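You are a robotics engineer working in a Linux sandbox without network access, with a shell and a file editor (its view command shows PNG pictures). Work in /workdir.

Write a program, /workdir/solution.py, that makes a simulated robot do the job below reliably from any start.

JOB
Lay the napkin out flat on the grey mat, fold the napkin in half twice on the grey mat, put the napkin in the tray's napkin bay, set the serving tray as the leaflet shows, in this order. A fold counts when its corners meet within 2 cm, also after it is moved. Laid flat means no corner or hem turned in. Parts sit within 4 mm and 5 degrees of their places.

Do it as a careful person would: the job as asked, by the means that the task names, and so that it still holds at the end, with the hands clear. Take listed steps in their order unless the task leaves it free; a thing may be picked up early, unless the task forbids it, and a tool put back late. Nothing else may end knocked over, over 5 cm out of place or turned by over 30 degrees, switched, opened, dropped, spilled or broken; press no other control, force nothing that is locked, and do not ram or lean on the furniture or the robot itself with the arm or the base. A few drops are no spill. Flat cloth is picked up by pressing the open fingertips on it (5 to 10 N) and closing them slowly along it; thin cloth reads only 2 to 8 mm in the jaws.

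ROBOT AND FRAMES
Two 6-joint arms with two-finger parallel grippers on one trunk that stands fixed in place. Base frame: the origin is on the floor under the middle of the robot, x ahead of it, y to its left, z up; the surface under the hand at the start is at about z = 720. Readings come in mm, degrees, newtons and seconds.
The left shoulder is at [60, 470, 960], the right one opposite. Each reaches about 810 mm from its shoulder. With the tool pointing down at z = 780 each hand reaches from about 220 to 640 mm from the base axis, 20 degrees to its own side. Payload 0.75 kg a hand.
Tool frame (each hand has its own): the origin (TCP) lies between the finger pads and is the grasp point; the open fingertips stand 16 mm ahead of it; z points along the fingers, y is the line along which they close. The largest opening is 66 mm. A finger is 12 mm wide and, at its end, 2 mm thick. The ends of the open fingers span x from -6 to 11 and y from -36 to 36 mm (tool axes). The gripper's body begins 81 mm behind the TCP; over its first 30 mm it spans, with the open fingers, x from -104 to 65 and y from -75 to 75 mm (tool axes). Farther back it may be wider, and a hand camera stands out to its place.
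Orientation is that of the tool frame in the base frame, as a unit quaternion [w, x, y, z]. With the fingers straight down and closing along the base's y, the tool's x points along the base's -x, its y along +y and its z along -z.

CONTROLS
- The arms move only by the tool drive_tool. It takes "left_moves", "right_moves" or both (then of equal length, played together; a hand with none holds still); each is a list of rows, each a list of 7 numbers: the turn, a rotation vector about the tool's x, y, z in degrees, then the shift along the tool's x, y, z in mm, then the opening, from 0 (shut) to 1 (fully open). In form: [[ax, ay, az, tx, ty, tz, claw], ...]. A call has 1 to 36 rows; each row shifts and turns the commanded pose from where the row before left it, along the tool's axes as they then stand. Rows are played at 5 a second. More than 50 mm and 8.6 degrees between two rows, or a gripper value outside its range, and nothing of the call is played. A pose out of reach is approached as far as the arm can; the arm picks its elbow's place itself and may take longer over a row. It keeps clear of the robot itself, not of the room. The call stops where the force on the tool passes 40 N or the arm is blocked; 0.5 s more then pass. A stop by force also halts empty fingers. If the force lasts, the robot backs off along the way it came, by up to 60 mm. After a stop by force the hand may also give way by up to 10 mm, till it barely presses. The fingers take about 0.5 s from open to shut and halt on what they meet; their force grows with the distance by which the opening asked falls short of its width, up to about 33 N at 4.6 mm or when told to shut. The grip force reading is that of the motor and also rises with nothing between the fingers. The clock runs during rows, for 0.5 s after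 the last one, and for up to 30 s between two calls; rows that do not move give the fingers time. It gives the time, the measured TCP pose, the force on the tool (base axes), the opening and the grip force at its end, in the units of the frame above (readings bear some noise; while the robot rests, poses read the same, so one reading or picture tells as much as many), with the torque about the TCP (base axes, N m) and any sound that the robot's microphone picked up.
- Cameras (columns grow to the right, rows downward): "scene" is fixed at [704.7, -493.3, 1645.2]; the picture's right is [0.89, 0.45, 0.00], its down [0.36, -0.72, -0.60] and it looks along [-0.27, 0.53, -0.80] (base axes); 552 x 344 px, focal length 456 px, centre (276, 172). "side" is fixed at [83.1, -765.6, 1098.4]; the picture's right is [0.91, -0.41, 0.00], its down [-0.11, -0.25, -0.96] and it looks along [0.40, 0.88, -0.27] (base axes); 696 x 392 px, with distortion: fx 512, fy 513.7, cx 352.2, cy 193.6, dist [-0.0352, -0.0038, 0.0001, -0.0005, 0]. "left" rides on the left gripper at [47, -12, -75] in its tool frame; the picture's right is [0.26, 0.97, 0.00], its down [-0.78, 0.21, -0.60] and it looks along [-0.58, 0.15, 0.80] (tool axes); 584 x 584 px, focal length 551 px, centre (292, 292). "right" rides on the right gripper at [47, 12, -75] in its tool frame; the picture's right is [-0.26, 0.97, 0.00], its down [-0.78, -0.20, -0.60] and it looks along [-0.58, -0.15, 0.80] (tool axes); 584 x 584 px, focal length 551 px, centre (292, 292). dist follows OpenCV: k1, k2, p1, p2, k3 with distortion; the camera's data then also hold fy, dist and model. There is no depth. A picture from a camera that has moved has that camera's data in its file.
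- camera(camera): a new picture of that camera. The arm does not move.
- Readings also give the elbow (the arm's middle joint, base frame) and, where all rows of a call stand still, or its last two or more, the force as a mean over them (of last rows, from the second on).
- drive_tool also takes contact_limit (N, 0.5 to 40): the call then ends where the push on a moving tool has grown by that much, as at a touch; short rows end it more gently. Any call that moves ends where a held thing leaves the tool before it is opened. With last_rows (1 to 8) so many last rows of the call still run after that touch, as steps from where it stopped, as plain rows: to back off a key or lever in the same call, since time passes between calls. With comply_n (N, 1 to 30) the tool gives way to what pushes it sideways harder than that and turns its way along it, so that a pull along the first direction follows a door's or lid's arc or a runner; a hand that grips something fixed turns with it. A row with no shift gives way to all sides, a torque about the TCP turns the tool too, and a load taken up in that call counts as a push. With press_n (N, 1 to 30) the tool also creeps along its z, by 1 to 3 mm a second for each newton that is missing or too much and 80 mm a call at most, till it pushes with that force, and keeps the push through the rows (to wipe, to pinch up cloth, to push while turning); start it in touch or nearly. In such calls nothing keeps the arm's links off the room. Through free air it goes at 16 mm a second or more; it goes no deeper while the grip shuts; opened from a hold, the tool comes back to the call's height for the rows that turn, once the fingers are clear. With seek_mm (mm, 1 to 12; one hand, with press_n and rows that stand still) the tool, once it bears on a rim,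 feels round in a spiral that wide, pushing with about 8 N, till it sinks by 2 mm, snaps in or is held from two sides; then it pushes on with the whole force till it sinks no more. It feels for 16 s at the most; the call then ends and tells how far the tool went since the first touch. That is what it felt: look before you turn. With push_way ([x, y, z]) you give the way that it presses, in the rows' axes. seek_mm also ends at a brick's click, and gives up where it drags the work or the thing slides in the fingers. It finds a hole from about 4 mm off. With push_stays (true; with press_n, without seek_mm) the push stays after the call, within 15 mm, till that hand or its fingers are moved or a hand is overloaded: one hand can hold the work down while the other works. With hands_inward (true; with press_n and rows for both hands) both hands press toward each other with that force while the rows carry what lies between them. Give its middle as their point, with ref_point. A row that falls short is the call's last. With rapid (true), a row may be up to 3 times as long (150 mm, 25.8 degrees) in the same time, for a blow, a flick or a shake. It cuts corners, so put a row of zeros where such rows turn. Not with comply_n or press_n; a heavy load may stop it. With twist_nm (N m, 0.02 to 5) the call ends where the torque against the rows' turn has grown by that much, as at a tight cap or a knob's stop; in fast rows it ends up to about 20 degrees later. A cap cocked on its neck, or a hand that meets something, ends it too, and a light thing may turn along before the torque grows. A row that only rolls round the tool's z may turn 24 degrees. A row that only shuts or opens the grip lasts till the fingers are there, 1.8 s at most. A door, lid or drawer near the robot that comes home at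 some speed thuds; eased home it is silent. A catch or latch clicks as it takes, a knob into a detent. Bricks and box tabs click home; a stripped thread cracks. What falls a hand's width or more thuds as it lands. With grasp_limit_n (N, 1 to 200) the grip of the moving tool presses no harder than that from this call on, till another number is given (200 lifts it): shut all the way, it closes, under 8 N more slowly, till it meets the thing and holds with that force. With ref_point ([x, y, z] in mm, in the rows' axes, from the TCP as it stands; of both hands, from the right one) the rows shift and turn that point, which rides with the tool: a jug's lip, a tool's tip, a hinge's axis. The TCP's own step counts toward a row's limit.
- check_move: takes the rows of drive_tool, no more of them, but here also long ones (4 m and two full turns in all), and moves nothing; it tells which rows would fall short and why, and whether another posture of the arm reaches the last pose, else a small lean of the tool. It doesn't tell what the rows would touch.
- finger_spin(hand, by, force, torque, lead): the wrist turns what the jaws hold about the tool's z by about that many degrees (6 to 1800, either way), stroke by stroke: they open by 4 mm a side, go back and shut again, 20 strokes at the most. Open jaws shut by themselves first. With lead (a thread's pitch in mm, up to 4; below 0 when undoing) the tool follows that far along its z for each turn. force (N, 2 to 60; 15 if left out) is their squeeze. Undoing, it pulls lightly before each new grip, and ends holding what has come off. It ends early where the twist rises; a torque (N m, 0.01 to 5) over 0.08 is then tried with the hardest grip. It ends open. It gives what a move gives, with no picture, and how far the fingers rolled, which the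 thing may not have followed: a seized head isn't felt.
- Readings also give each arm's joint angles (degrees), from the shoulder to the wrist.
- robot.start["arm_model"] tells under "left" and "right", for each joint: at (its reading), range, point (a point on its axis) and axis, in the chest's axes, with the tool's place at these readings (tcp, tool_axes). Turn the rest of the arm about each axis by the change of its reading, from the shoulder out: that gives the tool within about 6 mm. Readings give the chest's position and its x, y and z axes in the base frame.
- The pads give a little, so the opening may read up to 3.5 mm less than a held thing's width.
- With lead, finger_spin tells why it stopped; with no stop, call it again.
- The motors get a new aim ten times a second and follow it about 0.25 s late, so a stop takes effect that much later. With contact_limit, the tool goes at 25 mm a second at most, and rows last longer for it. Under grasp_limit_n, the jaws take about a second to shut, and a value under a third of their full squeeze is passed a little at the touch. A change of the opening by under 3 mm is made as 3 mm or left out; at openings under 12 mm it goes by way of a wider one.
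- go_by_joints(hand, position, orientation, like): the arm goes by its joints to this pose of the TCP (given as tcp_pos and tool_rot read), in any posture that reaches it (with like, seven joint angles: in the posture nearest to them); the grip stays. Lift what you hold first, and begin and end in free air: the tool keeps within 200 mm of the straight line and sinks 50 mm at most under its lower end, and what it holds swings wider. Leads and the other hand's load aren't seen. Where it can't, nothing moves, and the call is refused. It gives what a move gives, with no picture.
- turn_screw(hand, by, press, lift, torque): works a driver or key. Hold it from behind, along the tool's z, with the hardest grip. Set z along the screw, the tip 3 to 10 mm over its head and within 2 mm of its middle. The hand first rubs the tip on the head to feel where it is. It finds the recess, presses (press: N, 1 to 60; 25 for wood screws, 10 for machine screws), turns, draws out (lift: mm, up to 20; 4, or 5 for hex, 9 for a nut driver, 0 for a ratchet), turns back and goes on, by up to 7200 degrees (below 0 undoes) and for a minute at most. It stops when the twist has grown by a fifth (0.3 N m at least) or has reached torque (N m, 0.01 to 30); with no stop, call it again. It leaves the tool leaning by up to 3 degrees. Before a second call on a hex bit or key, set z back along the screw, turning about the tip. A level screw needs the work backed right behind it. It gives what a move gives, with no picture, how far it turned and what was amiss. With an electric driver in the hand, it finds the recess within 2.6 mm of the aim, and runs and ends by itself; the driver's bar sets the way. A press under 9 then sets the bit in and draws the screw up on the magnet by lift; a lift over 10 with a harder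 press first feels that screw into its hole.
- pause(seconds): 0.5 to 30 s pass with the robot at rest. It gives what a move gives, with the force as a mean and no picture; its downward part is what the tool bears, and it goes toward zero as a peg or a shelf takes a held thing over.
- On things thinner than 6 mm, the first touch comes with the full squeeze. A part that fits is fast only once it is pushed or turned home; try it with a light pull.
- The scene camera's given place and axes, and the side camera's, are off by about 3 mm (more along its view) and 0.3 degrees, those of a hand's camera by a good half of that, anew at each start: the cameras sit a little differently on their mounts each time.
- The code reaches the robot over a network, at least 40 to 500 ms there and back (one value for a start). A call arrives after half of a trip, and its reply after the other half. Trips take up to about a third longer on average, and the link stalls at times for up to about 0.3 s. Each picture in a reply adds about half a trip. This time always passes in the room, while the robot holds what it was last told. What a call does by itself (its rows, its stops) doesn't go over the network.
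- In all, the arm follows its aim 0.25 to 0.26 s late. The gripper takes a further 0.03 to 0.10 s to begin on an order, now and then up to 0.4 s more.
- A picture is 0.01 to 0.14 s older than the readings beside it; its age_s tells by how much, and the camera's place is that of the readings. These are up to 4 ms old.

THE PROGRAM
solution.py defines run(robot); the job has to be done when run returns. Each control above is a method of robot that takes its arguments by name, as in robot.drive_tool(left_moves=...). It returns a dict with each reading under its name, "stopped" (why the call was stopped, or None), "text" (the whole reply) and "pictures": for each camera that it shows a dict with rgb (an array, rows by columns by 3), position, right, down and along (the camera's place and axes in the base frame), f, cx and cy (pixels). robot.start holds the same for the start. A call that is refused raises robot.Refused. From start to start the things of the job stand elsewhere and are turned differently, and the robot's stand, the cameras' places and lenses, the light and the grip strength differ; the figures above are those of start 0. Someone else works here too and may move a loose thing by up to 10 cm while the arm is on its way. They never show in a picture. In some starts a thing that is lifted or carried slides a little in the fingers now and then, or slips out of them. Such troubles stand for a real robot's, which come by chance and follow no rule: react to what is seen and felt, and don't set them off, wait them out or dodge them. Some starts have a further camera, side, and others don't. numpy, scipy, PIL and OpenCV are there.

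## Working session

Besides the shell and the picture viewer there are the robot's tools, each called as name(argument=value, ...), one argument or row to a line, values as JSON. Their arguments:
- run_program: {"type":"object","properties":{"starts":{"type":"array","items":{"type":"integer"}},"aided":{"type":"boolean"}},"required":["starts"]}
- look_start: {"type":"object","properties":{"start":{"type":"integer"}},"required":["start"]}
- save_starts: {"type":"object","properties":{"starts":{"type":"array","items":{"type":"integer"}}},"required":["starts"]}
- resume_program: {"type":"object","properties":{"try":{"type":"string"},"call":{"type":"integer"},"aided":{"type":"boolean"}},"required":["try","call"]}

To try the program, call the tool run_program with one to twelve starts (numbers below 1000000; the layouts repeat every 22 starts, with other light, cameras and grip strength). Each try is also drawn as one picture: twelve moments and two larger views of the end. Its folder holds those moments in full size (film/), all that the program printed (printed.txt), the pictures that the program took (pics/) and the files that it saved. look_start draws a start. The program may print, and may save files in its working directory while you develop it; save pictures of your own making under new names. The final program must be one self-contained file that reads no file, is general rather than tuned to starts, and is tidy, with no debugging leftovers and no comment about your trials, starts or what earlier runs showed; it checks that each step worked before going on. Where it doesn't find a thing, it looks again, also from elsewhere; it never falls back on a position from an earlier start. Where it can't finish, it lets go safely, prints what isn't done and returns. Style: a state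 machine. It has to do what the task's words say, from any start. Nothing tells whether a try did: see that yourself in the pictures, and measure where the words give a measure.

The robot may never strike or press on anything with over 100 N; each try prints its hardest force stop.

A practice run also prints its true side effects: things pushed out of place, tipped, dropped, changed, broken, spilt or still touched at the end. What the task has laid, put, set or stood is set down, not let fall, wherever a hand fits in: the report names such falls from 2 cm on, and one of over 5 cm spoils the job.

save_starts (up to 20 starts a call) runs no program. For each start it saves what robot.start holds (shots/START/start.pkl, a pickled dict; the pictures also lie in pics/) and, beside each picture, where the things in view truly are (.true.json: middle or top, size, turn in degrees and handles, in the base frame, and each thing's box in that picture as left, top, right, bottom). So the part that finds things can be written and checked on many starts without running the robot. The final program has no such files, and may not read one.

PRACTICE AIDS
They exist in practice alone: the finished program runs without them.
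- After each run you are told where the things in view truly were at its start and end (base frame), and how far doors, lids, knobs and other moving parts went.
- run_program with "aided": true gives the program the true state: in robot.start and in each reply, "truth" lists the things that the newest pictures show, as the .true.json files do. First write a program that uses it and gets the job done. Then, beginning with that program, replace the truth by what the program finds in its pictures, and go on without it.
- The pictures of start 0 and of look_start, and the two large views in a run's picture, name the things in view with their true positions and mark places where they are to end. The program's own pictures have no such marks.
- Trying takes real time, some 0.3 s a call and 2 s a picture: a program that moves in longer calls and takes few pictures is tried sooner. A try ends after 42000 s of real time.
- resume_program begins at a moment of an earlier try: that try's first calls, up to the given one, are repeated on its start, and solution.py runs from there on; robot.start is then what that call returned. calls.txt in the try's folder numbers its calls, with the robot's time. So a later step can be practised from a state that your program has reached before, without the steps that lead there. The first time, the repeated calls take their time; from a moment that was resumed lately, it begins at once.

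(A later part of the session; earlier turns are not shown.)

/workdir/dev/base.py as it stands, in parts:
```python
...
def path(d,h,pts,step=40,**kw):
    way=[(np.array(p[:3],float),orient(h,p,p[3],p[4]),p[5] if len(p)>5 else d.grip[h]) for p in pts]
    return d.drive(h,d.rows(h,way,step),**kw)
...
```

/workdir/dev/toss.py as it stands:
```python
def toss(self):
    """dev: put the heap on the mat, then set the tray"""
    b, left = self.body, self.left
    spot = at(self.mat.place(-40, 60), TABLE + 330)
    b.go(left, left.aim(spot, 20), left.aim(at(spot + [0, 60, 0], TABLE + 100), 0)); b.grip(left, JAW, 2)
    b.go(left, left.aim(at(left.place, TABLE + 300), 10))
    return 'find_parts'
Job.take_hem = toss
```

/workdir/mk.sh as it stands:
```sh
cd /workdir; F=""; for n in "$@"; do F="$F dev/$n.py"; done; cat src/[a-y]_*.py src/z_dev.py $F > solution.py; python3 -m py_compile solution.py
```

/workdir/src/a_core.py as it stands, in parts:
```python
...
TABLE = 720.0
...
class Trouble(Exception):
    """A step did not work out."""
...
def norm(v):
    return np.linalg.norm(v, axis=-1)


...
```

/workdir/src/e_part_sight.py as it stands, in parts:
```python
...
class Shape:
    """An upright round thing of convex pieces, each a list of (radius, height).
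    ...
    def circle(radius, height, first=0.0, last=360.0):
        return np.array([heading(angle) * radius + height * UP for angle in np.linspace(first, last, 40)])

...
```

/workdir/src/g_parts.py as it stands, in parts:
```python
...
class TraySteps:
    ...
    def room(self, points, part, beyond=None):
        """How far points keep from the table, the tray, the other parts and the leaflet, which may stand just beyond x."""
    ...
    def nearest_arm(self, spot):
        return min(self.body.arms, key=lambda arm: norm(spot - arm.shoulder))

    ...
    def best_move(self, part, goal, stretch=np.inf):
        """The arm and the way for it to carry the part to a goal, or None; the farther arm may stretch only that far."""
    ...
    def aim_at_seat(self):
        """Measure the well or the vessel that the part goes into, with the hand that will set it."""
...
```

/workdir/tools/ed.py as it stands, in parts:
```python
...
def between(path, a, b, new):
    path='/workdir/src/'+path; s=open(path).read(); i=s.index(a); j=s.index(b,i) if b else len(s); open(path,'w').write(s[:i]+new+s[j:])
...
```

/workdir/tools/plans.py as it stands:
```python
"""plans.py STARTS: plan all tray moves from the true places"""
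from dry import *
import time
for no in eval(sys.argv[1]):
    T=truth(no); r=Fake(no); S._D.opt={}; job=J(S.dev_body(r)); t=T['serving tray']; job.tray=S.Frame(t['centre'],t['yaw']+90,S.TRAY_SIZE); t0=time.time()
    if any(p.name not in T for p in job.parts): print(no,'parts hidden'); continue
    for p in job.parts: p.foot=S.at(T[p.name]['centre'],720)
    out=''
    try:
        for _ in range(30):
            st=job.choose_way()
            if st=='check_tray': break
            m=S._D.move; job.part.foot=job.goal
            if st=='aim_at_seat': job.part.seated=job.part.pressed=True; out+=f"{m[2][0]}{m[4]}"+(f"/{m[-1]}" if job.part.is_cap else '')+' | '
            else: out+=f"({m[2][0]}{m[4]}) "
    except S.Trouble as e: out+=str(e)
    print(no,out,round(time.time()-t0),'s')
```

View /workdir/view/m.png

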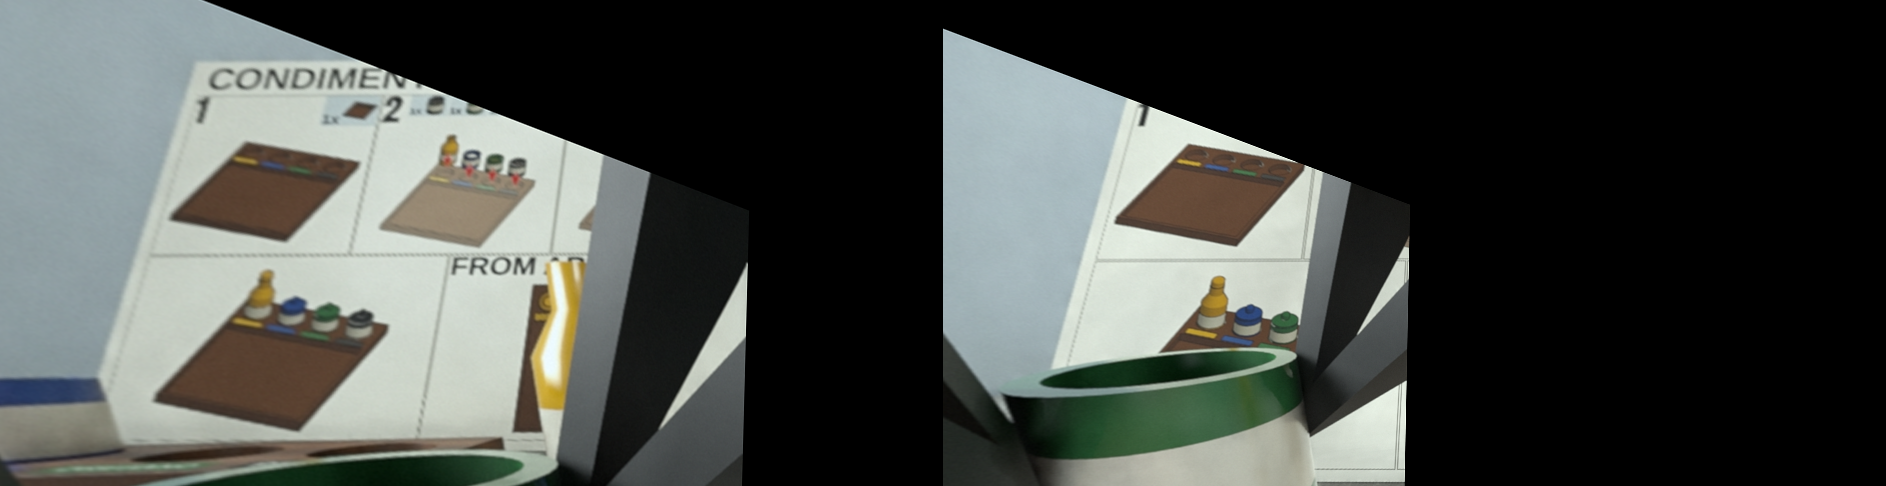

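```bash
cd /workdir && python3 - <<'EOF'
import sys;sys.path.insert(0,'/workdir/tools'); from ed import *
between(G,'''    def choose_way(self''','''    def aim_at_seat(''','''    def plan_move(self, part, stretch):
        """Plan the part's move: into its place, or first to a free spot from where a hand can take it there."""
        foot, home = part.foot, self.home(part)
        self.part, self.goal, self.move = part, home, norm((foot - home)[:2]) > 40 and self.best_move(part, home, stretch)
        if self.move:
            return "aim_at_seat"
        setter, patch = self.nearest_arm(home), np.concatenate([Shape.circle(radius, 15) for radius in (12, 42)])
        spots = [np.array([x, self.tray.middle[1] + y, TABLE])
                 for x in np.arange(max(250, self.mat.middle[0] - 292), 520, 30) for y in range(-330, 331, 15)]
        spots = [spot for spot in spots if self.room(spot + patch, part) > 14 and norm(spot - foot) > 25]
        spots.sort(key=lambda spot: max(norm(spot - setter.shoulder), 560) + max(norm(spot - self.right.shoulder), 600) + 0.15 * norm(spot - foot))
        for spot in spots[:50]:
            part.foot = spot
            onward = self.best_move(part, home, stretch)
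            part.foot = foot
            self.goal, self.move = spot, onward and self.best_move(part, spot, stretch)
            if self.move:
                return "take_part"
        return None

    def choose_way(self):
        """Choose what to do next: all the vessels come first, then their caps."""
        loose = [part for part in self.parts if not part.seated]
        self.part = next((part for part in self.parts if part.seated and not part.pressed), None)
        if self.part or not loose:
            return "press_cap" if self.part else "check_tray"
        for stretch in (715, 775):
            for part in loose:
                state = part.is_cap == loose[0].is_cap and self.plan_move(part, stretch)
                if state:
                    return state
        raise Trouble(f"no hand can bring the {loose[0].name} to its place")

''')
EOF
sed -i "s/t0=time.time()$/t0=time.time(); job.mat=S.Frame(T['grey mat'].get('top') or T['grey mat']['centre'],0,S.MAT_SIZE)/; s/out+=f\"{m\[2\]\[0\]}{m\[4\]}\"/out+=f\"{m[1][:3]}:{m[2][0]}{m[4]}\"/" tools/plans.py
sh mk.sh main; cd tools; (timeout 550 python3 plans.py "range(0,11)" > /tmp/a.txt 2>&1 & timeout 550 python3 plans.py "range(11,22)" > /tmp/b.txt 2>&1; wait; cat /tmp/a.txt /tmp/b.txt | sed 's,/32,,g; s/ | /,/g'); python3 dry.py "[0,3,10]" '{"until":"find_parts"}'
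```

```text
0 sal:l10,ore:r25,pep:r40,(r15) oil:l15,(r20) blu:l0,gre:r25,bla:r40,(r20) yel:l0, 2 s
1 sal:r35,ore:r20,pep:r15,(r15) oil:l50,blu:r35,gre:r20,bla:r10,(r15) yel:l40, 1 s
2 sal:r40,ore:r20,pep:r10,(r20) oil:l35,blu:r35,gre:r20,bla:r15,(r15) yel:l45, 2 s
3 sal:r30,ore:r20,pep:r20,(r20) oil:l45,blu:r30,gre:r15,bla:r20,(r25) yel:l40/28, 2 s
4 sal:r30,ore:r20,pep:r20,(r15) oil:l25,blu:r25,gre:r15,bla:r15,(r30) yel:l25, 1 s
5 (r25) sal:l20,(r5) ore:l20,pep:l20,(r25) oil:l20,(r25) blu:l15,(r20) gre:l15,bla:l30,yel:l40, 3 s
6 sal:r20,ore:r15,pep:r10,oil:r35,blu:r20,gre:r15,bla:r0,yel:r35, 1 s
7 sal:r30,ore:r15,pep:r0,(r15) oil:l45,blu:r30,gre:r15,bla:r15,(r15) yel:l40, 1 s
8 sal:l20,(r35) ore:l20,(r10) pep:l20,(r15) oil:l20,blu:l35,gre:l15,bla:l30,(r25) yel:l20, 3 s
9 (r15) ore:l45,(r15) sal:l40,pep:r30,(r20) oil:l20,(r25) blu:l30,(r10) gre:l40,bla:r25,(r25) yel:l30, 12 s
10 sal:l15,(r-10) ore:l10,(r-10) pep:l20,oil:l25,(r25) blu:l15,gre:l15,(r25) bla:l10,yel:l15, 3 s
11 (r15) sal:l25,(r15) ore:l40,pep:r35,(r20) oil:l15,(r10) blu:l30,(r10) gre:l35,bla:r30/28,(r25) yel:l30, 2 s
12 sal:r40,ore:r25,pep:r20,(r20) oil:l40,blu:r40,gre:r25,bla:r15,(r25) yel:l40, 1 s
13 ore:r40,pep:r20,(r25) sal:l35,(r20) oil:l20,(r25) blu:l35,gre:r35,bla:r20,(r10) yel:l35, 13 s
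14 (r20) sal:l20,ore:r40,pep:r25,(r20) oil:l15,(r10) blu:l15,gre:r40,bla:r20,(r10) yel:l15, 2 s
15 (r5) sal:l35,(r20) ore:l45,pep:r25,(r20) oil:l20,(r15) blu:l35,(r10) gre:l40,bla:r25,(r25) yel:l25, 3 s
16 sal:r35,ore:r15,pep:r15,(r15) oil:l20,blu:r35,gre:r15,bla:r5,(r25) yel:l30, 2 s
17 sal:r25,ore:r15,pep:r35,(r15) oil:l15,blu:r25,gre:r15,bla:r-5,(r15) yel:l30, 2 s
18 sal:l30,ore:l15,pep:l35,(r15) oil:l15,(r10) blu:l0,(r-15) gre:l0,(r-25) bla:l0,(r25) yel:l10, 3 s
19 (r20) sal:l20,ore:l40,pep:l20,(r40) oil:l15,(r25) blu:l15,(r10) gre:l15,bla:l30,(r0) yel:l15, 3 s
20 sal:r30,ore:r15,pep:r15,(r15) oil:l35,blu:r30,gre:r15,bla:r0,(r20) yel:l50, 2 s
21 (r15) sal:l25,(r15) ore:l25,pep:r30,(r20) oil:l15,(r25) blu:l30,(r10) gre:l30,bla:r30,(r25) yel:l30, 3 s
start 0
    lift_napkin body low left 742 [271.8  74.1 729.8]
    hand_over_hem arms near  10 [402.3 197.6 831.9] [397.7 173.4 807.1]
    fold_first body low right 742 [368.5 173.2 777.8]
    time 293
start 3
    hand_over_hem arms near  10 [518.6 125.4 831.9] [510.6 102.8 806. ]
    fold_first body low right 742 [367.6 173.9 777.2]
    take_end body low left 740 [466.  177.4 734.7]
    stow body low left 741 [487.1 367.5 735.9]
    time 427
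start 10
    hand_over_hem arms near  10 [458.5 165.6 831.9] [452.9 142.  806.1]
    fold_first body low right 742 [368.5 173.5 777.8]
    take_end body low left 742 [531.6 420.3 736.7]
    stow body low left 742 [447.8 598.8 736.6]
    time 295
```

```bash
cd /workdir && sed 's/^Job.take_hem = toss/if "start" in os.getcwd() and 440 <= start_no() < 880: Job.take_hem = toss/' dev/toss.py > dev/x.py && sh mk.sh main x && echo '{"all":{"troubles":30,"real":2700},"queue":[]}' > plan.json
```

```text
(no output)
```

run_program(
  starts=[44,45,46,47,48,49,72,73,74,75,76,77],
  aided=true,
)

```text
start 44: the program ran to its end; ended at 918 s after 557 calls; force stops 0; side effects: table napkin is still touched; picture: runs/214_start44/film.png
truly, at the start (base frame, mm): napkin middle [333.0, 119.0, 747.0], its own corners [[267.0, 235.0, 727.0], [263.0, 62.0, 727.0], [325.0, 111.0, 797.0], [442.0, 194.0, 727.0]], 21% lying open; grey mat top [468.0, 520.0, 720.0], turned -90.0 degrees; serving tray middle [363.0, 120.0, 730.0], turned -102.0 degrees; oil cruet middle [547.0, -129.0, 767.0], turned -163.0 degrees; yellow stopper middle [545.0, -200.0, 733.0], turned -137.0 degrees; salt pot middle [290.0, -90.0, 743.0], turned 93.0 degrees; blue lid middle [442.0, -228.0, 732.0], turned -61.0 degrees; oregano pot middle [417.0, -126.0, 743.0], turned -5.0 degrees; green lid middle [299.0, -188.0, 732.0], turned -81.0 degrees; pepper pot middle [219.0, -120.0, 743.0], turned 157.0 degrees; black lid middle [228.0, -198.0, 732.0], turned -110.0 degrees; olive oil tin middle [262.0, -375.0, 740.0], turned 0.0 degrees; caper jar middle [393.0, -375.0, 753.0], turned -90.0 degrees
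truly, at the end (base frame, mm): napkin middle [430.0, 357.0, 750.0], its own corners [[515.0, 165.0, 734.0], [345.0, 263.0, 722.0], [362.0, 563.0, 722.0], [564.0, 513.0, 735.0]], 56% lying open; grey mat top [468.0, 520.0, 720.0], turned -90.0 degrees; tray's napkin bay top [324.0, 128.0, 726.0], turned -102.0 degrees; serving tray middle [363.0, 120.0, 730.0], turned -102.0 degrees; oil cruet middle [547.0, -129.0, 767.0], turned -163.0 degrees; yellow stopper middle [545.0, -200.0, 733.0], turned -137.0 degrees; salt pot middle [290.0, -90.0, 743.0], turned 93.0 degrees; blue lid middle [442.0, -228.0, 732.0], turned -61.0 degrees; oregano pot middle [417.0, -126.0, 743.0], turned -5.0 degrees; green lid middle [299.0, -188.0, 732.0], turned -81.0 degrees; pepper pot middle [219.0, -120.0, 743.0], turned 157.0 degrees; black lid middle [228.0, -198.0, 732.0], turned -110.0 degrees; tray leaflet middle [732.0, -8.0, 853.0], turned -90.0 degrees; folded t-shirt middle [371.0, 949.0, 751.0], turned -89.0 degrees
truly, parts that move: brown carton left bottom flap turns from 90 (shut) to 0 (open) degrees: 0 at the start, 0 to 0 on the way, 0 at the end; brown carton left wall turns from 90 (shut) to 0 (open) degrees: 2 at the start, 2 to 2 on the way, 2 at the end; brown carton left top flap turns from 90 (shut) to 0 (open) degrees: 0 at the start, 0 to 0 on the way, 0 at the end
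take_end: the fingers did not get hold of the cloth
take_end: the fingers did not get hold of the cloth
take_end: the fingers did not get hold of the cloth
take_end: the fingers did not get hold of the cloth
^^^^^^^^^
SystemError: out of real time

start 45: the program ran to its end; ended at 1013 s after 570 calls; force stops 0; side effects: table napkin is still touched; picture: runs/214_start45/film.png
truly, at the start (base frame, mm): napkin middle [408.0, -8.0, 747.0], its own corners [[329.0, 100.0, 727.0], [344.0, -72.0, 727.0], [401.0, -17.0, 797.0], [508.0, 79.0, 727.0]], 22% lying open; grey mat top [518.0, 370.0, 720.0], turned -90.0 degrees; serving tray middle [437.0, -3.0, 730.0], turned -96.0 degrees; oil cruet middle [522.0, -204.0, 767.0], turned -63.0 degrees; yellow stopper middle [449.0, -365.0, 733.0], turned 148.0 degrees; salt pot middle [429.0, -223.0, 743.0], turned -86.0 degrees; blue lid middle [502.0, -304.0, 732.0], turned -116.0 degrees; oregano pot middle [614.0, -255.0, 743.0], turned 167.0 degrees; green lid middle [365.0, -326.0, 732.0], turned -75.0 degrees; pepper pot middle [268.0, -273.0, 743.0], turned -67.0 degrees; black lid middle [283.0, -357.0, 732.0], turned -69.0 degrees; olive oil tin middle [312.0, -525.0, 740.0], turned 0.0 degrees; caper jar middle [443.0, -525.0, 753.0], turned -90.0 degrees
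truly, at the end (base frame, mm): napkin middle [327.0, 115.0, 1211.0], its own corners [[351.0, 113.0, 1415.0], [354.0, 55.0, 1069.0], [352.0, 98.0, 1027.0], [343.0, 103.0, 1399.0]], 8% lying open; grey mat top [518.0, 370.0, 720.0], turned -90.0 degrees; tray's napkin bay top [398.0, 1.0, 726.0], turned -96.0 degrees; serving tray middle [438.0, -4.0, 730.0], turned -96.0 degrees; oil cruet middle [522.0, -204.0, 767.0], turned -63.0 degrees; yellow stopper middle [449.0, -365.0, 733.0], turned 148.0 degrees; salt pot middle [429.0, -223.0, 743.0], turned -86.0 degrees; blue lid middle [502.0, -304.0, 732.0], turned -116.0 degrees; oregano pot middle [614.0, -255.0, 743.0], turned 167.0 degrees; green lid middle [365.0, -326.0, 732.0], turned -75.0 degrees; pepper pot middle [268.0, -273.0, 743.0], turned -67.0 degrees; black lid middle [283.0, -357.0, 732.0], turned -69.0 degrees
truly, parts that move: brown carton left bottom flap turns from 90 (shut) to 0 (open) degrees: 0 at the start, 0 to 0 on the way, 0 at the end; brown carton left wall turns from 90 (shut) to 0 (open) degrees: 2 at the start, 2 to 2 on the way, 2 at the end; brown carton front bottom flap turns from 90 (shut) to 0 (open) degrees: 0 at the start, 0 to 0 on the way, 0 at the end
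take_neighbour: no neighbouring corner lies bare
pinch_hem: the fingers did not get hold of the cloth
take_end: the fingers did not get hold of the cloth
take_end: the fingers did not get hold of the cloth
take_end: the fingers did not get hold of the cloth
take_end: the fingers did not get hold of the cloth
pass_tip: the fingers missed the hanging napkin
^^^^^^^^^
SystemError: out of real time

start 46: the program ran to its end; ended at 1120 s after 647 calls; force stops 0; side effects: none; picture: runs/214_start46/film.png
truly, at the start (base frame, mm): napkin middle [377.0, 9.0, 747.0], its own corners [[279.0, 99.0, 727.0], [327.0, -67.0, 727.0], [372.0, -1.0, 797.0], [459.0, 113.0, 727.0]], 21% lying open; grey mat top [518.0, 370.0, 720.0], turned -90.0 degrees; tray's napkin bay top [365.0, 15.0, 726.0], turned -85.0 degrees; serving tray middle [405.0, 19.0, 730.0], turned -85.0 degrees; oil cruet middle [614.0, -340.0, 767.0], turned 10.0 degrees; yellow stopper middle [484.0, -372.0, 733.0], turned -84.0 degrees; salt pot middle [437.0, -308.0, 743.0], turned -108.0 degrees; blue lid middle [602.0, -227.0, 732.0], turned 139.0 degrees; oregano pot middle [411.0, -233.0, 743.0], turned -101.0 degrees; green lid middle [367.0, -326.0, 732.0], turned -93.0 degrees; pepper pot middle [277.0, -239.0, 743.0], turned -108.0 degrees; black lid middle [281.0, -336.0, 732.0], turned 110.0 degrees; olive oil tin middle [312.0, -525.0, 740.0], turned 0.0 degrees; caper jar middle [443.0, -525.0, 753.0], turned -90.0 degrees
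truly, at the end (base frame, mm): napkin middle [367.0, 14.0, 730.0], its own corners [[468.0, 110.0, 727.0], [468.0, 97.0, 727.0], [442.0, 99.0, 740.0], [415.0, 100.0, 729.0]], 27% lying open; grey mat top [518.0, 370.0, 720.0], turned -90.0 degrees; tray's napkin bay top [366.0, 18.0, 726.0], turned -84.0 degrees; serving tray middle [406.0, 23.0, 730.0], turned -84.0 degrees; oil cruet middle [520.0, 131.0, 773.0], turned 77.0 degrees; yellow stopper middle [519.0, 131.0, 823.0], turned 31.0 degrees; salt pot middle [525.0, 69.0, 749.0], turned -89.0 degrees; blue lid middle [526.0, 69.0, 777.0], turned -150.0 degrees; oregano pot middle [532.0, 4.0, 749.0], turned -92.0 degrees; green lid middle [533.0, 5.0, 777.0], turned -75.0 degrees; pepper pot middle [539.0, -59.0, 749.0], turned -94.0 degrees; black lid middle [539.0, -59.0, 777.0], turned 138.0 degrees; olive oil tin middle [312.0, -525.0, 740.0], turned 0.0 degrees; caper jar middle [443.0, -525.0, 753.0], turned -90.0 degrees; sea salt box middle [533.0, -520.0, 740.0], turned -86.0 degrees; brown carton left bottom flap middle [285.0, -690.0, 728.0], turned to 0.0 degrees (shut 90.0, open 0.0)
truly, parts that move: brown carton left bottom flap turns from 90 (shut) to 0 (open) degrees: 0 at the start, 0 to 0 on the way, 0 at the end; brown carton left wall turns from 90 (shut) to 0 (open) degrees: 2 at the start, 2 to 2 on the way, 2 at the end
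take_part: the yellow stopper is not where it was

start 47: the program ran to its end; ended at 967 s after 596 calls; force stops 0; side effects: none; picture: runs/214_start47/film.png
truly, at the start (base frame, mm): napkin middle [459.0, -83.0, 747.0], its own corners [[380.0, 24.0, 727.0], [396.0, -148.0, 727.0], [452.0, -93.0, 797.0], [559.0, 3.0, 727.0]], 21% lying open; grey mat top [568.0, 320.0, 720.0], turned -90.0 degrees; tray's napkin bay top [449.0, -75.0, 726.0], turned -96.0 degrees; serving tray middle [489.0, -79.0, 730.0], turned -96.0 degrees; oil cruet middle [654.0, -321.0, 767.0], turned 137.0 degrees; yellow stopper middle [579.0, -370.0, 733.0], turned 22.0 degrees; salt pot middle [600.0, -454.0, 743.0], turned -26.0 degrees; blue lid middle [311.0, -444.0, 732.0], turned -86.0 degrees; oregano pot middle [478.0, -413.0, 743.0], turned -38.0 degrees; green lid middle [394.0, -305.0, 732.0], turned 136.0 degrees; pepper pot middle [315.0, -332.0, 743.0], turned -85.0 degrees; black lid middle [547.0, -304.0, 732.0], turned 19.0 degrees; caper jar middle [493.0, -575.0, 753.0], turned -90.0 degrees; olive oil tin middle [362.0, -575.0, 740.0], turned 0.0 degrees; sea salt box middle [583.0, -570.0, 740.0], turned -86.0 degrees; shipping label middle [643.0, -695.0, 795.0], turned -90.0 degrees
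truly, at the end (base frame, mm): napkin middle [447.0, -61.0, 729.0], its own corners [[569.0, 4.0, 727.0], [534.0, 12.0, 727.0], [551.0, -4.0, 740.0], [546.0, 2.0, 728.0]], 27% lying open; grey mat top [568.0, 320.0, 720.0], turned -90.0 degrees; serving tray middle [495.0, -76.0, 730.0], turned -95.0 degrees; oil cruet middle [630.0, 8.0, 773.0], turned -82.0 degrees; yellow stopper middle [631.0, 7.0, 822.0], turned -156.0 degrees; salt pot middle [624.0, -55.0, 749.0], turned 11.0 degrees; blue lid middle [624.0, -55.0, 777.0], turned 25.0 degrees; oregano pot middle [618.0, -120.0, 749.0], turned -13.0 degrees; green lid middle [618.0, -120.0, 777.0], turned 142.0 degrees; pepper pot middle [612.0, -183.0, 749.0], turned -85.0 degrees; black lid middle [611.0, -183.0, 777.0], turned 26.0 degrees; olive oil tin middle [362.0, -575.0, 740.0], turned 0.0 degrees; caper jar middle [493.0, -575.0, 753.0], turned -90.0 degrees; sea salt box middle [583.0, -570.0, 740.0], turned -86.0 degrees
truly, parts that move: brown carton left wall turns from 90 (shut) to 0 (open) degrees: 2 at the start, 2 to 2 on the way, 2 at the end; brown carton left top flap turns from 90 (shut) to 0 (open) degrees: 0 at the start, 0 to 0 on the way, 0 at the end; brown carton left bottom flap turns from 90 (shut) to 0 (open) degrees: 0 at the start, 0 to 0 on the way, 0 at the end

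start 48: the program ran to its end; ended at 1108 s after 697 calls; force stops 0; side effects: none; picture: runs/214_start48/film.png
truly, at the start (base frame, mm): napkin middle [427.0, -72.0, 747.0], its own corners [[335.0, 25.0, 727.0], [371.0, -144.0, 727.0], [421.0, -82.0, 797.0], [515.0, 26.0, 727.0]], 21% lying open; grey mat top [568.0, 320.0, 720.0], turned -90.0 degrees; tray's napkin bay top [416.0, -65.0, 726.0], turned -89.0 degrees; serving tray middle [456.0, -64.0, 730.0], turned -89.0 degrees; oil cruet middle [547.0, -326.0, 767.0], turned 22.0 degrees; yellow stopper middle [668.0, -422.0, 733.0], turned 81.0 degrees; salt pot middle [651.0, -262.0, 743.0], turned -116.0 degrees; blue lid middle [530.0, -399.0, 732.0], turned -116.0 degrees; oregano pot middle [452.0, -319.0, 743.0], turned -77.0 degrees; green lid middle [449.0, -405.0, 732.0], turned 171.0 degrees; pepper pot middle [307.0, -300.0, 743.0], turned -66.0 degrees; black lid middle [336.0, -386.0, 732.0], turned 149.0 degrees; olive oil tin middle [362.0, -575.0, 740.0], turned 0.0 degrees; caper jar middle [493.0, -575.0, 753.0], turned -90.0 degrees
truly, at the end (base frame, mm): napkin middle [424.0, -54.0, 729.0], its own corners [[526.0, 45.0, 727.0], [490.0, 34.0, 731.0], [493.0, 26.0, 730.0], [527.0, 39.0, 726.0]], 29% lying open; grey mat top [568.0, 320.0, 720.0], turned -90.0 degrees; tray's napkin bay top [412.0, -64.0, 726.0], turned -88.0 degrees; serving tray middle [452.0, -62.0, 730.0], turned -88.0 degrees; oil cruet middle [575.0, 36.0, 773.0], turned 155.0 degrees; yellow stopper middle [576.0, 36.0, 822.0], turned -98.0 degrees; salt pot middle [577.0, -27.0, 749.0], turned -77.0 degrees; blue lid middle [577.0, -28.0, 777.0], turned -84.0 degrees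; oregano pot middle [576.0, -92.0, 749.0], turned -62.0 degrees; green lid middle [575.0, -93.0, 777.0], turned -164.0 degrees; pepper pot middle [580.0, -154.0, 749.0], turned -71.0 degrees; black lid middle [580.0, -153.0, 777.0], turned 163.0 degrees; olive oil tin middle [362.0, -575.0, 740.0], turned 0.0 degrees; caper jar middle [493.0, -575.0, 753.0], turned -90.0 degrees; sea salt box middle [583.0, -570.0, 740.0], turned -86.0 degrees
truly, parts that move: brown carton left wall turns from 90 (shut) to 0 (open) degrees: 2 at the start, 2 to 2 on the way, 2 at the end; brown carton left bottom flap turns from 90 (shut) to 0 (open) degrees: 0 at the start, 0 to 0 on the way, 0 at the end
take_end: the fingers did not get hold of the cloth
take_end: the fingers did not get hold of the cloth

start 49: the program ran to its end; ended at 1038 s after 614 calls; force stops 0; side effects: none; picture: runs/214_start49/film.png
truly, at the start (base frame, mm): napkin middle [413.0, 162.0, 747.0], its own corners [[318.0, 256.0, 727.0], [360.0, 88.0, 727.0], [408.0, 152.0, 797.0], [498.0, 263.0, 727.0]], 21% lying open; grey mat top [568.0, 520.0, 720.0], turned -90.0 degrees; serving tray middle [442.0, 171.0, 730.0], turned -87.0 degrees; oil cruet middle [634.0, -120.0, 767.0], turned 153.0 degrees; yellow stopper middle [432.0, -130.0, 733.0], turned -69.0 degrees; salt pot middle [583.0, -38.0, 743.0], turned 175.0 degrees; blue lid middle [636.0, -201.0, 732.0], turned 127.0 degrees; oregano pot middle [492.0, -119.0, 743.0], turned -176.0 degrees; green lid middle [548.0, -208.0, 732.0], turned 102.0 degrees; pepper pot middle [337.0, -48.0, 743.0], turned -107.0 degrees; black lid middle [348.0, -145.0, 732.0], turned -71.0 degrees; olive oil tin middle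 [362.0, -375.0, 740.0], turned 0.0 degrees; caper jar middle [493.0, -375.0, 753.0], turned -90.0 degrees
truly, at the end (base frame, mm): napkin middle [406.0, 148.0, 731.0], its own corners [[494.0, 260.0, 727.0], [489.0, 255.0, 727.0], [463.0, 238.0, 733.0], [453.0, 240.0, 731.0]], 27% lying open; grey mat top [568.0, 520.0, 720.0], turned -90.0 degrees; tray's napkin bay top [406.0, 166.0, 726.0], turned -86.0 degrees; serving tray middle [446.0, 169.0, 730.0], turned -86.0 degrees; oil cruet middle [565.0, 274.0, 773.0], turned -149.0 degrees; yellow stopper middle [565.0, 274.0, 822.0], turned -32.0 degrees; salt pot middle [569.0, 210.0, 749.0], turned -132.0 degrees; blue lid middle [570.0, 210.0, 777.0], turned -34.0 degrees; oregano pot middle [572.0, 147.0, 749.0], turned -103.0 degrees; green lid middle [571.0, 147.0, 777.0], turned -68.0 degrees; pepper pot middle [578.0, 83.0, 749.0], turned -91.0 degrees; black lid middle [552.0, 48.0, 752.0], turned -45.0 degrees; olive oil tin middle [362.0, -375.0, 740.0], turned 0.0 degrees; brown carton left bottom flap middle [335.0, -540.0, 728.0], turned to 0.0 degrees (shut 90.0, open 0.0); brown carton left wall middle [418.0, -540.0, 728.0], turned to 2.0 degrees (shut 90.0, open 0.0); caper jar middle [493.0, -375.0, 753.0], turned -90.0 degrees
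truly, parts that move: brown carton left bottom flap turns from 90 (shut) to 0 (open) degrees: 0 at the start, 0 to 0 on the way, 0 at the end; brown carton front bottom flap turns from 90 (shut) to 0 (open) degrees: 0 at the start, 0 to 0 on the way, 0 at the end; brown carton left wall turns from 90 (shut) to 0 (open) degrees: 2 at the start, 2 to 2 on the way, 2 at the end; brown carton left top flap turns from 90 (shut) to 0 (open) degrees: 0 at the start, 0 to 0 on the way, 0 at the end
take_part: the salt pot is not where it was

start 72: the program ran to its end; ended at 905 s after 611 calls; force stops 0; side effects: none; picture: runs/214_start72/film.png
truly, at the start (base frame, mm): napkin middle [356.0, -28.0, 747.0], its own corners [[264.0, 68.0, 727.0], [301.0, -100.0, 727.0], [350.0, -38.0, 797.0], [444.0, 70.0, 727.0]], 21% lying open; grey mat top [518.0, 370.0, 720.0], turned -90.0 degrees; serving tray middle [385.0, -20.0, 730.0], turned -89.0 degrees; oil cruet middle [603.0, -199.0, 767.0], turned 83.0 degrees; yellow stopper middle [549.0, -280.0, 733.0], turned 86.0 degrees; salt pot middle [442.0, -248.0, 743.0], turned -38.0 degrees; blue lid middle [480.0, -364.0, 732.0], turned -91.0 degrees; oregano pot middle [357.0, -249.0, 743.0], turned -5.0 degrees; green lid middle [341.0, -349.0, 732.0], turned -11.0 degrees; pepper pot middle [275.0, -221.0, 743.0], turned 3.0 degrees; black lid middle [250.0, -317.0, 732.0], turned 95.0 degrees; olive oil tin middle [312.0, -525.0, 740.0], turned 0.0 degrees; caper jar middle [443.0, -525.0, 753.0], turned -90.0 degrees
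truly, at the end (base frame, mm): napkin middle [349.0, -25.0, 729.0], its own corners [[446.0, 67.0, 727.0], [447.0, 60.0, 727.0], [439.0, 50.0, 736.0], [427.0, 40.0, 734.0]], 26% lying open; grey mat top [518.0, 370.0, 720.0], turned -90.0 degrees; tray's napkin bay top [347.0, -19.0, 726.0], turned -88.0 degrees; serving tray middle [387.0, -18.0, 730.0], turned -88.0 degrees; oil cruet middle [510.0, 81.0, 773.0], turned -178.0 degrees; yellow stopper middle [511.0, 81.0, 822.0], turned 162.0 degrees; salt pot middle [510.0, 18.0, 749.0], turned -23.0 degrees; blue lid middle [509.0, 17.0, 777.0], turned -57.0 degrees; oregano pot middle [515.0, -45.0, 749.0], turned 1.0 degrees; green lid middle [515.0, -46.0, 777.0], turned 8.0 degrees; pepper pot middle [515.0, -109.0, 749.0], turned -7.0 degrees; black lid middle [514.0, -109.0, 777.0], turned 115.0 degrees; olive oil tin middle [312.0, -525.0, 740.0], turned 0.0 degrees; caper jar middle [443.0, -525.0, 753.0], turned -90.0 degrees; sea salt box middle [533.0, -520.0, 740.0], turned -86.0 degrees; brown carton left top flap middle [450.0, -690.0, 728.0], turned to 0.0 degrees (shut 90.0, open 0.0)
truly, parts that move: brown carton left top flap turns from 90 (shut) to 0 (open) degrees: 0 at the start, 0 to 0 on the way, 0 at the end; brown carton left wall turns from 90 (shut) to 0 (open) degrees: 2 at the start, 2 to 2 on the way, 2 at the end
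take_end: the fingers did not get hold of the cloth
take_end: the fingers did not get hold of the cloth

start 73: the program ran to its end; ended at 1006 s after 661 calls; force stops 4, the hardest at 57 N; side effects: none; picture: runs/214_start73/film.png
truly, at the start (base frame, mm): napkin middle [382.0, -3.0, 747.0], its own corners [[304.0, 105.0, 727.0], [318.0, -67.0, 727.0], [375.0, -12.0, 797.0], [483.0, 82.0, 727.0]], 21% lying open; grey mat top [518.0, 370.0, 720.0], turned -90.0 degrees; serving tray middle [412.0, 1.0, 730.0], turned -97.0 degrees; oil cruet middle [510.0, -237.0, 767.0], turned 150.0 degrees; yellow stopper middle [414.0, -236.0, 733.0], turned -15.0 degrees; salt pot middle [576.0, -348.0, 743.0], turned -47.0 degrees; blue lid middle [480.0, -361.0, 732.0], turned 2.0 degrees; oregano pot middle [345.0, -241.0, 743.0], turned -97.0 degrees; green lid middle [402.0, -319.0, 732.0], turned 65.0 degrees; pepper pot middle [251.0, -245.0, 743.0], turned 34.0 degrees; black lid middle [302.0, -325.0, 732.0], turned 48.0 degrees; caper jar middle [443.0, -525.0, 753.0], turned -90.0 degrees; sea salt box middle [533.0, -520.0, 740.0], turned -86.0 degrees; tray leaflet middle [780.0, -165.0, 853.0], turned -91.0 degrees
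truly, at the end (base frame, mm): napkin middle [383.0, 8.0, 729.0], its own corners [[468.0, 97.0, 736.0], [492.0, 85.0, 731.0], [489.0, 87.0, 727.0], [467.0, 79.0, 732.0]], 26% lying open; grey mat top [518.0, 370.0, 720.0], turned -90.0 degrees; tray's napkin bay top [370.0, 6.0, 726.0], turned -97.0 degrees; serving tray middle [410.0, 2.0, 730.0], turned -97.0 degrees; oil cruet middle [546.0, 81.0, 773.0], turned -135.0 degrees; yellow stopper middle [545.0, 82.0, 822.0], turned 52.0 degrees; salt pot middle [539.0, 20.0, 749.0], turned -14.0 degrees; blue lid middle [539.0, 21.0, 777.0], turned 34.0 degrees; oregano pot middle [530.0, -46.0, 749.0], turned -93.0 degrees; green lid middle [531.0, -45.0, 777.0], turned 82.0 degrees; pepper pot middle [524.0, -107.0, 749.0], turned 83.0 degrees; black lid middle [524.0, -108.0, 777.0], turned 56.0 degrees; olive oil tin middle [312.0, -525.0, 740.0], turned 0.0 degrees; caper jar middle [443.0, -525.0, 753.0], turned -90.0 degrees; sea salt box middle [533.0, -520.0, 740.0], turned -86.0 degrees; brown carton left bottom flap middle [286.0, -690.0, 728.0], turned to 0.0 degrees (shut 90.0, open 0.0)
truly, parts that move: brown carton left top flap turns from 90 (shut) to 0 (open) degrees: 0 at the start, 0 to 0 on the way, 0 at the end; brown carton left bottom flap turns from 90 (shut) to 0 (open) degrees: 0 at the start, 0 to 0 on the way, 0 at the end; brown carton left wall turns from 90 (shut) to 0 (open) degrees: 2 at the start, 2 to 2 on the way, 2 at the end
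lay_flat: stopped in row 13 (left hand): the arm was blocked; the commanded pose is now the measured one
take_end: the fingers did not get hold of the cloth
take_part: the salt pot is not where it was

start 74: the program ran to its end; ended at 950 s after 541 calls; force stops 0; side effects: table napkin is still touched; picture: runs/214_start74/film.png
truly, at the start (base frame, mm): napkin middle [412.0, 164.0, 747.0], its own corners [[314.0, 253.0, 727.0], [363.0, 88.0, 727.0], [407.0, 153.0, 797.0], [493.0, 268.0, 727.0]], 21% lying open; grey mat top [518.0, 570.0, 720.0], turned -90.0 degrees; tray's napkin bay top [401.0, 170.0, 726.0], turned -85.0 degrees; serving tray middle [441.0, 173.0, 730.0], turned -85.0 degrees; oil cruet middle [500.0, -188.0, 767.0], turned -46.0 degrees; yellow stopper middle [632.0, -152.0, 733.0], turned -135.0 degrees; salt pot middle [408.0, -65.0, 743.0], turned 65.0 degrees; blue lid middle [351.0, -159.0, 732.0], turned -94.0 degrees; oregano pot middle [621.0, -63.0, 743.0], turned 3.0 degrees; green lid middle [309.0, -61.0, 732.0], turned -52.0 degrees; pepper pot middle [534.0, -86.0, 743.0], turned 80.0 degrees; black lid middle [277.0, -147.0, 732.0], turned -53.0 degrees; olive oil tin middle [312.0, -325.0, 740.0], turned 0.0 degrees; caper jar middle [443.0, -325.0, 753.0], turned -90.0 degrees; sea salt box middle [533.0, -320.0, 740.0], turned -86.0 degrees
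truly, at the end (base frame, mm): napkin middle [331.0, -126.0, 1215.0], its own corners [[251.0, 37.0, 1089.0], [343.0, -36.0, 1409.0], [373.0, -132.0, 1204.0], [318.0, -158.0, 1149.0]], 17% lying open; grey mat top [518.0, 570.0, 720.0], turned -90.0 degrees; tray's napkin bay top [401.0, 170.0, 726.0], turned -85.0 degrees; serving tray middle [441.0, 173.0, 730.0], turned -85.0 degrees; oil cruet middle [500.0, -188.0, 767.0], turned -46.0 degrees; yellow stopper middle [632.0, -152.0, 733.0], turned -135.0 degrees; salt pot middle [408.0, -65.0, 743.0], turned 65.0 degrees; blue lid middle [351.0, -159.0, 732.0], turned -94.0 degrees; oregano pot middle [621.0, -63.0, 743.0], turned 3.0 degrees; green lid middle [309.0, -61.0, 732.0], turned -52.0 degrees; pepper pot middle [534.0, -86.0, 743.0], turned 80.0 degrees; black lid middle [277.0, -147.0, 732.0], turned -53.0 degrees
truly, parts that move: brown carton left bottom flap turns from 90 (shut) to 0 (open) degrees: 0 at the start, 0 to 0 on the way, 0 at the end; brown carton left wall turns from 90 (shut) to 0 (open) degrees: 2 at the start, 2 to 2 on the way, 2 at the end; brown carton left top flap turns from 90 (shut) to 0 (open) degrees: 0 at the start, 0 to 0 on the way, 0 at the end; brown carton front bottom flap turns from 90 (shut) to 0 (open) degrees: 0 at the start, 0 to 0 on the way, 0 at the end; brown carton back bottom flap turns from 90 (shut) to 0 (open) degrees: 0 at the start, 0 to 0 on the way, 0 at the end; brown carton back wall turns from 90 (shut) to 0 (open) degrees: 178 at the start, 178 to 178 on the way, 178 at the end
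take_neighbour: no neighbouring corner lies bare
take_end: the fingers did not get hold of the cloth
take_end: the fingers did not get hold of the cloth
take_end: the fingers did not get hold of the cloth
take_end: the fingers did not get hold of the cloth
^^^^^^^^^
SystemError: out of real time

start 75: the program ran to its end; ended at 896 s after 503 calls; force stops 0; side effects: none; picture: runs/214_start75/film.png
truly, at the start (base frame, mm): napkin middle [452.0, 27.0, 747.0], its own corners [[361.0, 125.0, 727.0], [396.0, -44.0, 727.0], [446.0, 17.0, 797.0], [541.0, 124.0, 727.0]], 21% lying open; grey mat top [568.0, 420.0, 720.0], turned -90.0 degrees; tray's napkin bay top [440.0, 34.0, 726.0], turned -89.0 degrees; serving tray middle [480.0, 34.0, 730.0], turned -89.0 degrees; oil cruet middle [582.0, -163.0, 767.0], turned -160.0 degrees; yellow stopper middle [621.0, -246.0, 733.0], turned -64.0 degrees; salt pot middle [482.0, -213.0, 743.0], turned -95.0 degrees; blue lid middle [553.0, -297.0, 732.0], turned -80.0 degrees; oregano pot middle [391.0, -186.0, 743.0], turned -90.0 degrees; green lid middle [440.0, -292.0, 732.0], turned 14.0 degrees; pepper pot middle [313.0, -213.0, 743.0], turned -96.0 degrees; black lid middle [339.0, -299.0, 732.0], turned -102.0 degrees; caper jar middle [493.0, -475.0, 753.0], turned -90.0 degrees; olive oil tin middle [362.0, -475.0, 740.0], turned 0.0 degrees; sea salt box middle [583.0, -470.0, 740.0], turned -86.0 degrees
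truly, at the end (base frame, mm): napkin middle [501.0, 291.0, 725.0], its own corners [[745.0, 400.0, 721.0], [591.0, 79.0, 751.0], [269.0, 176.0, 721.0], [393.0, 509.0, 721.0]], 92% lying open; grey mat top [568.0, 420.0, 720.0], turned -90.0 degrees; tray's napkin bay top [441.0, 34.0, 726.0], turned -90.0 degrees; serving tray middle [481.0, 35.0, 730.0], turned -90.0 degrees; oil cruet middle [582.0, -163.0, 767.0], turned -160.0 degrees; yellow stopper middle [621.0, -246.0, 733.0], turned -64.0 degrees; salt pot middle [482.0, -213.0, 743.0], turned -95.0 degrees; blue lid middle [553.0, -297.0, 732.0], turned -80.0 degrees; oregano pot middle [391.0, -186.0, 743.0], turned -90.0 degrees; green lid middle [440.0, -292.0, 732.0], turned 14.0 degrees; pepper pot middle [313.0, -213.0, 743.0], turned -96.0 degrees; black lid middle [339.0, -299.0, 732.0], turned -102.0 degrees; olive oil tin middle [362.0, -475.0, 740.0], turned 0.0 degrees; caper jar middle [493.0, -475.0, 753.0], turned -90.0 degrees
truly, parts that move: brown carton left wall turns from 90 (shut) to 0 (open) degrees: 2 at the start, 2 to 2 on the way, 2 at the end; brown carton left top flap turns from 90 (shut) to 0 (open) degrees: 0 at the start, 0 to 0 on the way, 0 at the end; brown carton front bottom flap turns from 90 (shut) to 0 (open) degrees: 0 at the start, 0 to 0 on the way, 0 at the end; brown carton left bottom flap turns from 90 (shut) to 0 (open) degrees: 0 at the start, 0 to 0 on the way, 0 at the end
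take_neighbour: no neighbouring corner lies bare
spread: the napkin does not lie open
spread: the napkin does not lie open
^^^^^^^^^
SystemError: out of real time

start 76: the program ran to its end; ended at 845 s after 420 calls; force stops 0; side effects: table napkin is still touched; picture: runs/214_start76/film.png
truly, at the start (base frame, mm): napkin middle [393.0, 200.0, 747.0], its own corners [[318.0, 310.0, 727.0], [327.0, 138.0, 727.0], [386.0, 191.0, 797.0], [496.0, 282.0, 727.0]], 21% lying open; grey mat top [518.0, 570.0, 720.0], turned -90.0 degrees; serving tray middle [423.0, 203.0, 730.0], turned -98.0 degrees; oil cruet middle [350.0, -143.0, 767.0], turned 151.0 degrees; yellow stopper middle [411.0, -47.0, 733.0], turned -2.0 degrees; salt pot middle [269.0, -73.0, 743.0], turned 100.0 degrees; blue lid middle [573.0, -166.0, 732.0], turned -26.0 degrees; oregano pot middle [427.0, -177.0, 743.0], turned 14.0 degrees; green lid middle [478.0, -9.0, 732.0], turned 55.0 degrees; pepper pot middle [255.0, -151.0, 743.0], turned -120.0 degrees; black lid middle [566.0, -64.0, 732.0], turned -8.0 degrees; olive oil tin middle [312.0, -325.0, 740.0], turned 0.0 degrees
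truly, at the end (base frame, mm): napkin middle [447.0, 343.0, 747.0], its own corners [[417.0, 237.0, 729.0], [412.0, 286.0, 727.0], [661.0, 461.0, 721.0], [315.0, 537.0, 721.0]], 66% lying open; grey mat top [518.0, 570.0, 720.0], turned -90.0 degrees; tray's napkin bay top [383.0, 208.0, 726.0], turned -98.0 degrees; serving tray middle [423.0, 203.0, 730.0], turned -98.0 degrees; oil cruet middle [350.0, -143.0, 767.0], turned 151.0 degrees; yellow stopper middle [411.0, -47.0, 733.0], turned -2.0 degrees; salt pot middle [269.0, -73.0, 743.0], turned 100.0 degrees; blue lid middle [573.0, -166.0, 732.0], turned -26.0 degrees; oregano pot middle [427.0, -177.0, 743.0], turned 14.0 degrees; green lid middle [478.0, -9.0, 732.0], turned 55.0 degrees; pepper pot middle [255.0, -151.0, 743.0], turned -120.0 degrees; black lid middle [566.0, -64.0, 732.0], turned -8.0 degrees; tray leaflet middle [766.0, 28.0, 853.0], turned -89.0 degrees; caper jar middle [443.0, -325.0, 753.0], turned -90.0 degrees
truly, parts that move: brown carton left wall turns from 90 (shut) to 0 (open) degrees: 2 at the start, 2 to 2 on the way, 2 at the end; brown carton left top flap turns from 90 (shut) to 0 (open) degrees: 0 at the start, 0 to 0 on the way, 0 at the end; brown carton left bottom flap turns from 90 (shut) to 0 (open) degrees: 0 at the start, 0 to 0 on the way, 0 at the end; brown carton front bottom flap turns from 90 (shut) to 0 (open) degrees: 0 at the start, 0 to 0 on the way, 0 at the end
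take_neighbour: no neighbouring corner lies bare
lift_napkin: the fingers did not get hold of the cloth
take_neighbour: no neighbouring corner lies bare
take_neighbour: no neighbouring corner lies bare
^^^^^^^^^
SystemError: out of real time

start 77: the program ran to its end; ended at 1035 s after 579 calls; force stops 0; side effects: none; picture: runs/214_start77/film.png
truly, at the start (base frame, mm): napkin middle [454.0, 46.0, 747.0], its own corners [[362.0, 143.0, 727.0], [399.0, -26.0, 727.0], [448.0, 36.0, 797.0], [542.0, 145.0, 727.0]], 21% lying open; grey mat top [568.0, 420.0, 720.0], turned -90.0 degrees; serving tray middle [483.0, 54.0, 730.0], turned -89.0 degrees; oil cruet middle [561.0, -192.0, 767.0], turned -93.0 degrees; yellow stopper middle [673.0, -303.0, 733.0], turned -124.0 degrees; salt pot middle [477.0, -245.0, 743.0], turned -82.0 degrees; blue lid middle [478.0, -318.0, 732.0], turned 104.0 degrees; oregano pot middle [471.0, -167.0, 743.0], turned -83.0 degrees; green lid middle [338.0, -212.0, 732.0], turned -68.0 degrees; pepper pot middle [560.0, -287.0, 743.0], turned -101.0 degrees; black lid middle [368.0, -304.0, 732.0], turned -111.0 degrees; olive oil tin middle [362.0, -475.0, 740.0], turned 0.0 degrees; caper jar middle [493.0, -475.0, 753.0], turned -90.0 degrees; sea salt box middle [583.0, -470.0, 740.0], turned -86.0 degrees
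truly, at the end (base frame, mm): napkin middle [459.0, 448.0, 722.0], its own corners [[586.0, 609.0, 721.0], [533.0, 246.0, 726.0], [532.0, 279.0, 737.0], [526.0, 642.0, 721.0]], 53% lying open; grey mat top [568.0, 420.0, 720.0], turned -90.0 degrees; tray's napkin bay top [443.0, 53.0, 726.0], turned -89.0 degrees; serving tray middle [483.0, 54.0, 730.0], turned -89.0 degrees; oil cruet middle [561.0, -192.0, 767.0], turned -93.0 degrees; yellow stopper middle [673.0, -303.0, 733.0], turned -124.0 degrees; salt pot middle [477.0, -245.0, 743.0], turned -82.0 degrees; blue lid middle [478.0, -318.0, 732.0], turned 104.0 degrees; oregano pot middle [471.0, -167.0, 743.0], turned -83.0 degrees; green lid middle [338.0, -212.0, 732.0], turned -68.0 degrees; pepper pot middle [560.0, -287.0, 743.0], turned -101.0 degrees; black lid middle [368.0, -304.0, 732.0], turned -111.0 degrees; olive oil tin middle [362.0, -475.0, 740.0], turned 0.0 degrees; caper jar middle [493.0, -475.0, 753.0], turned -90.0 degrees; brown carton left bottom flap middle [335.0, -640.0, 728.0], turned to 0.0 degrees (shut 90.0, open 0.0); brown carton left wall middle [418.0, -640.0, 728.0], turned to 2.0 degrees (shut 90.0, open 0.0)
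truly, parts that move: brown carton left bottom flap turns from 90 (shut) to 0 (open) degrees: 0 at the start, 0 to 0 on the way, 0 at the end; brown carton left wall turns from 90 (shut) to 0 (open) degrees: 2 at the start, 2 to 2 on the way, 2 at the end; brown carton left top flap turns from 90 (shut) to 0 (open) degrees: 0 at the start, 0 to 0 on the way, 0 at the end; brown carton front bottom flap turns from 90 (shut) to 0 (open) degrees: 0 at the start, 0 to 0 on the way, 0 at the end
take_end: the fingers did not get hold of the cloth
take_end: the fingers did not get hold of the cloth
take_end: the fingers did not get hold of the cloth
take_end: the fingers did not get hold of the cloth
take_end: the fingers did not get hold of the cloth
take_end: the fingers did not get hold of the cloth
take_end: the fingers did not get hold of the cloth
^^^^^^^^^
SystemError: out of real time
```

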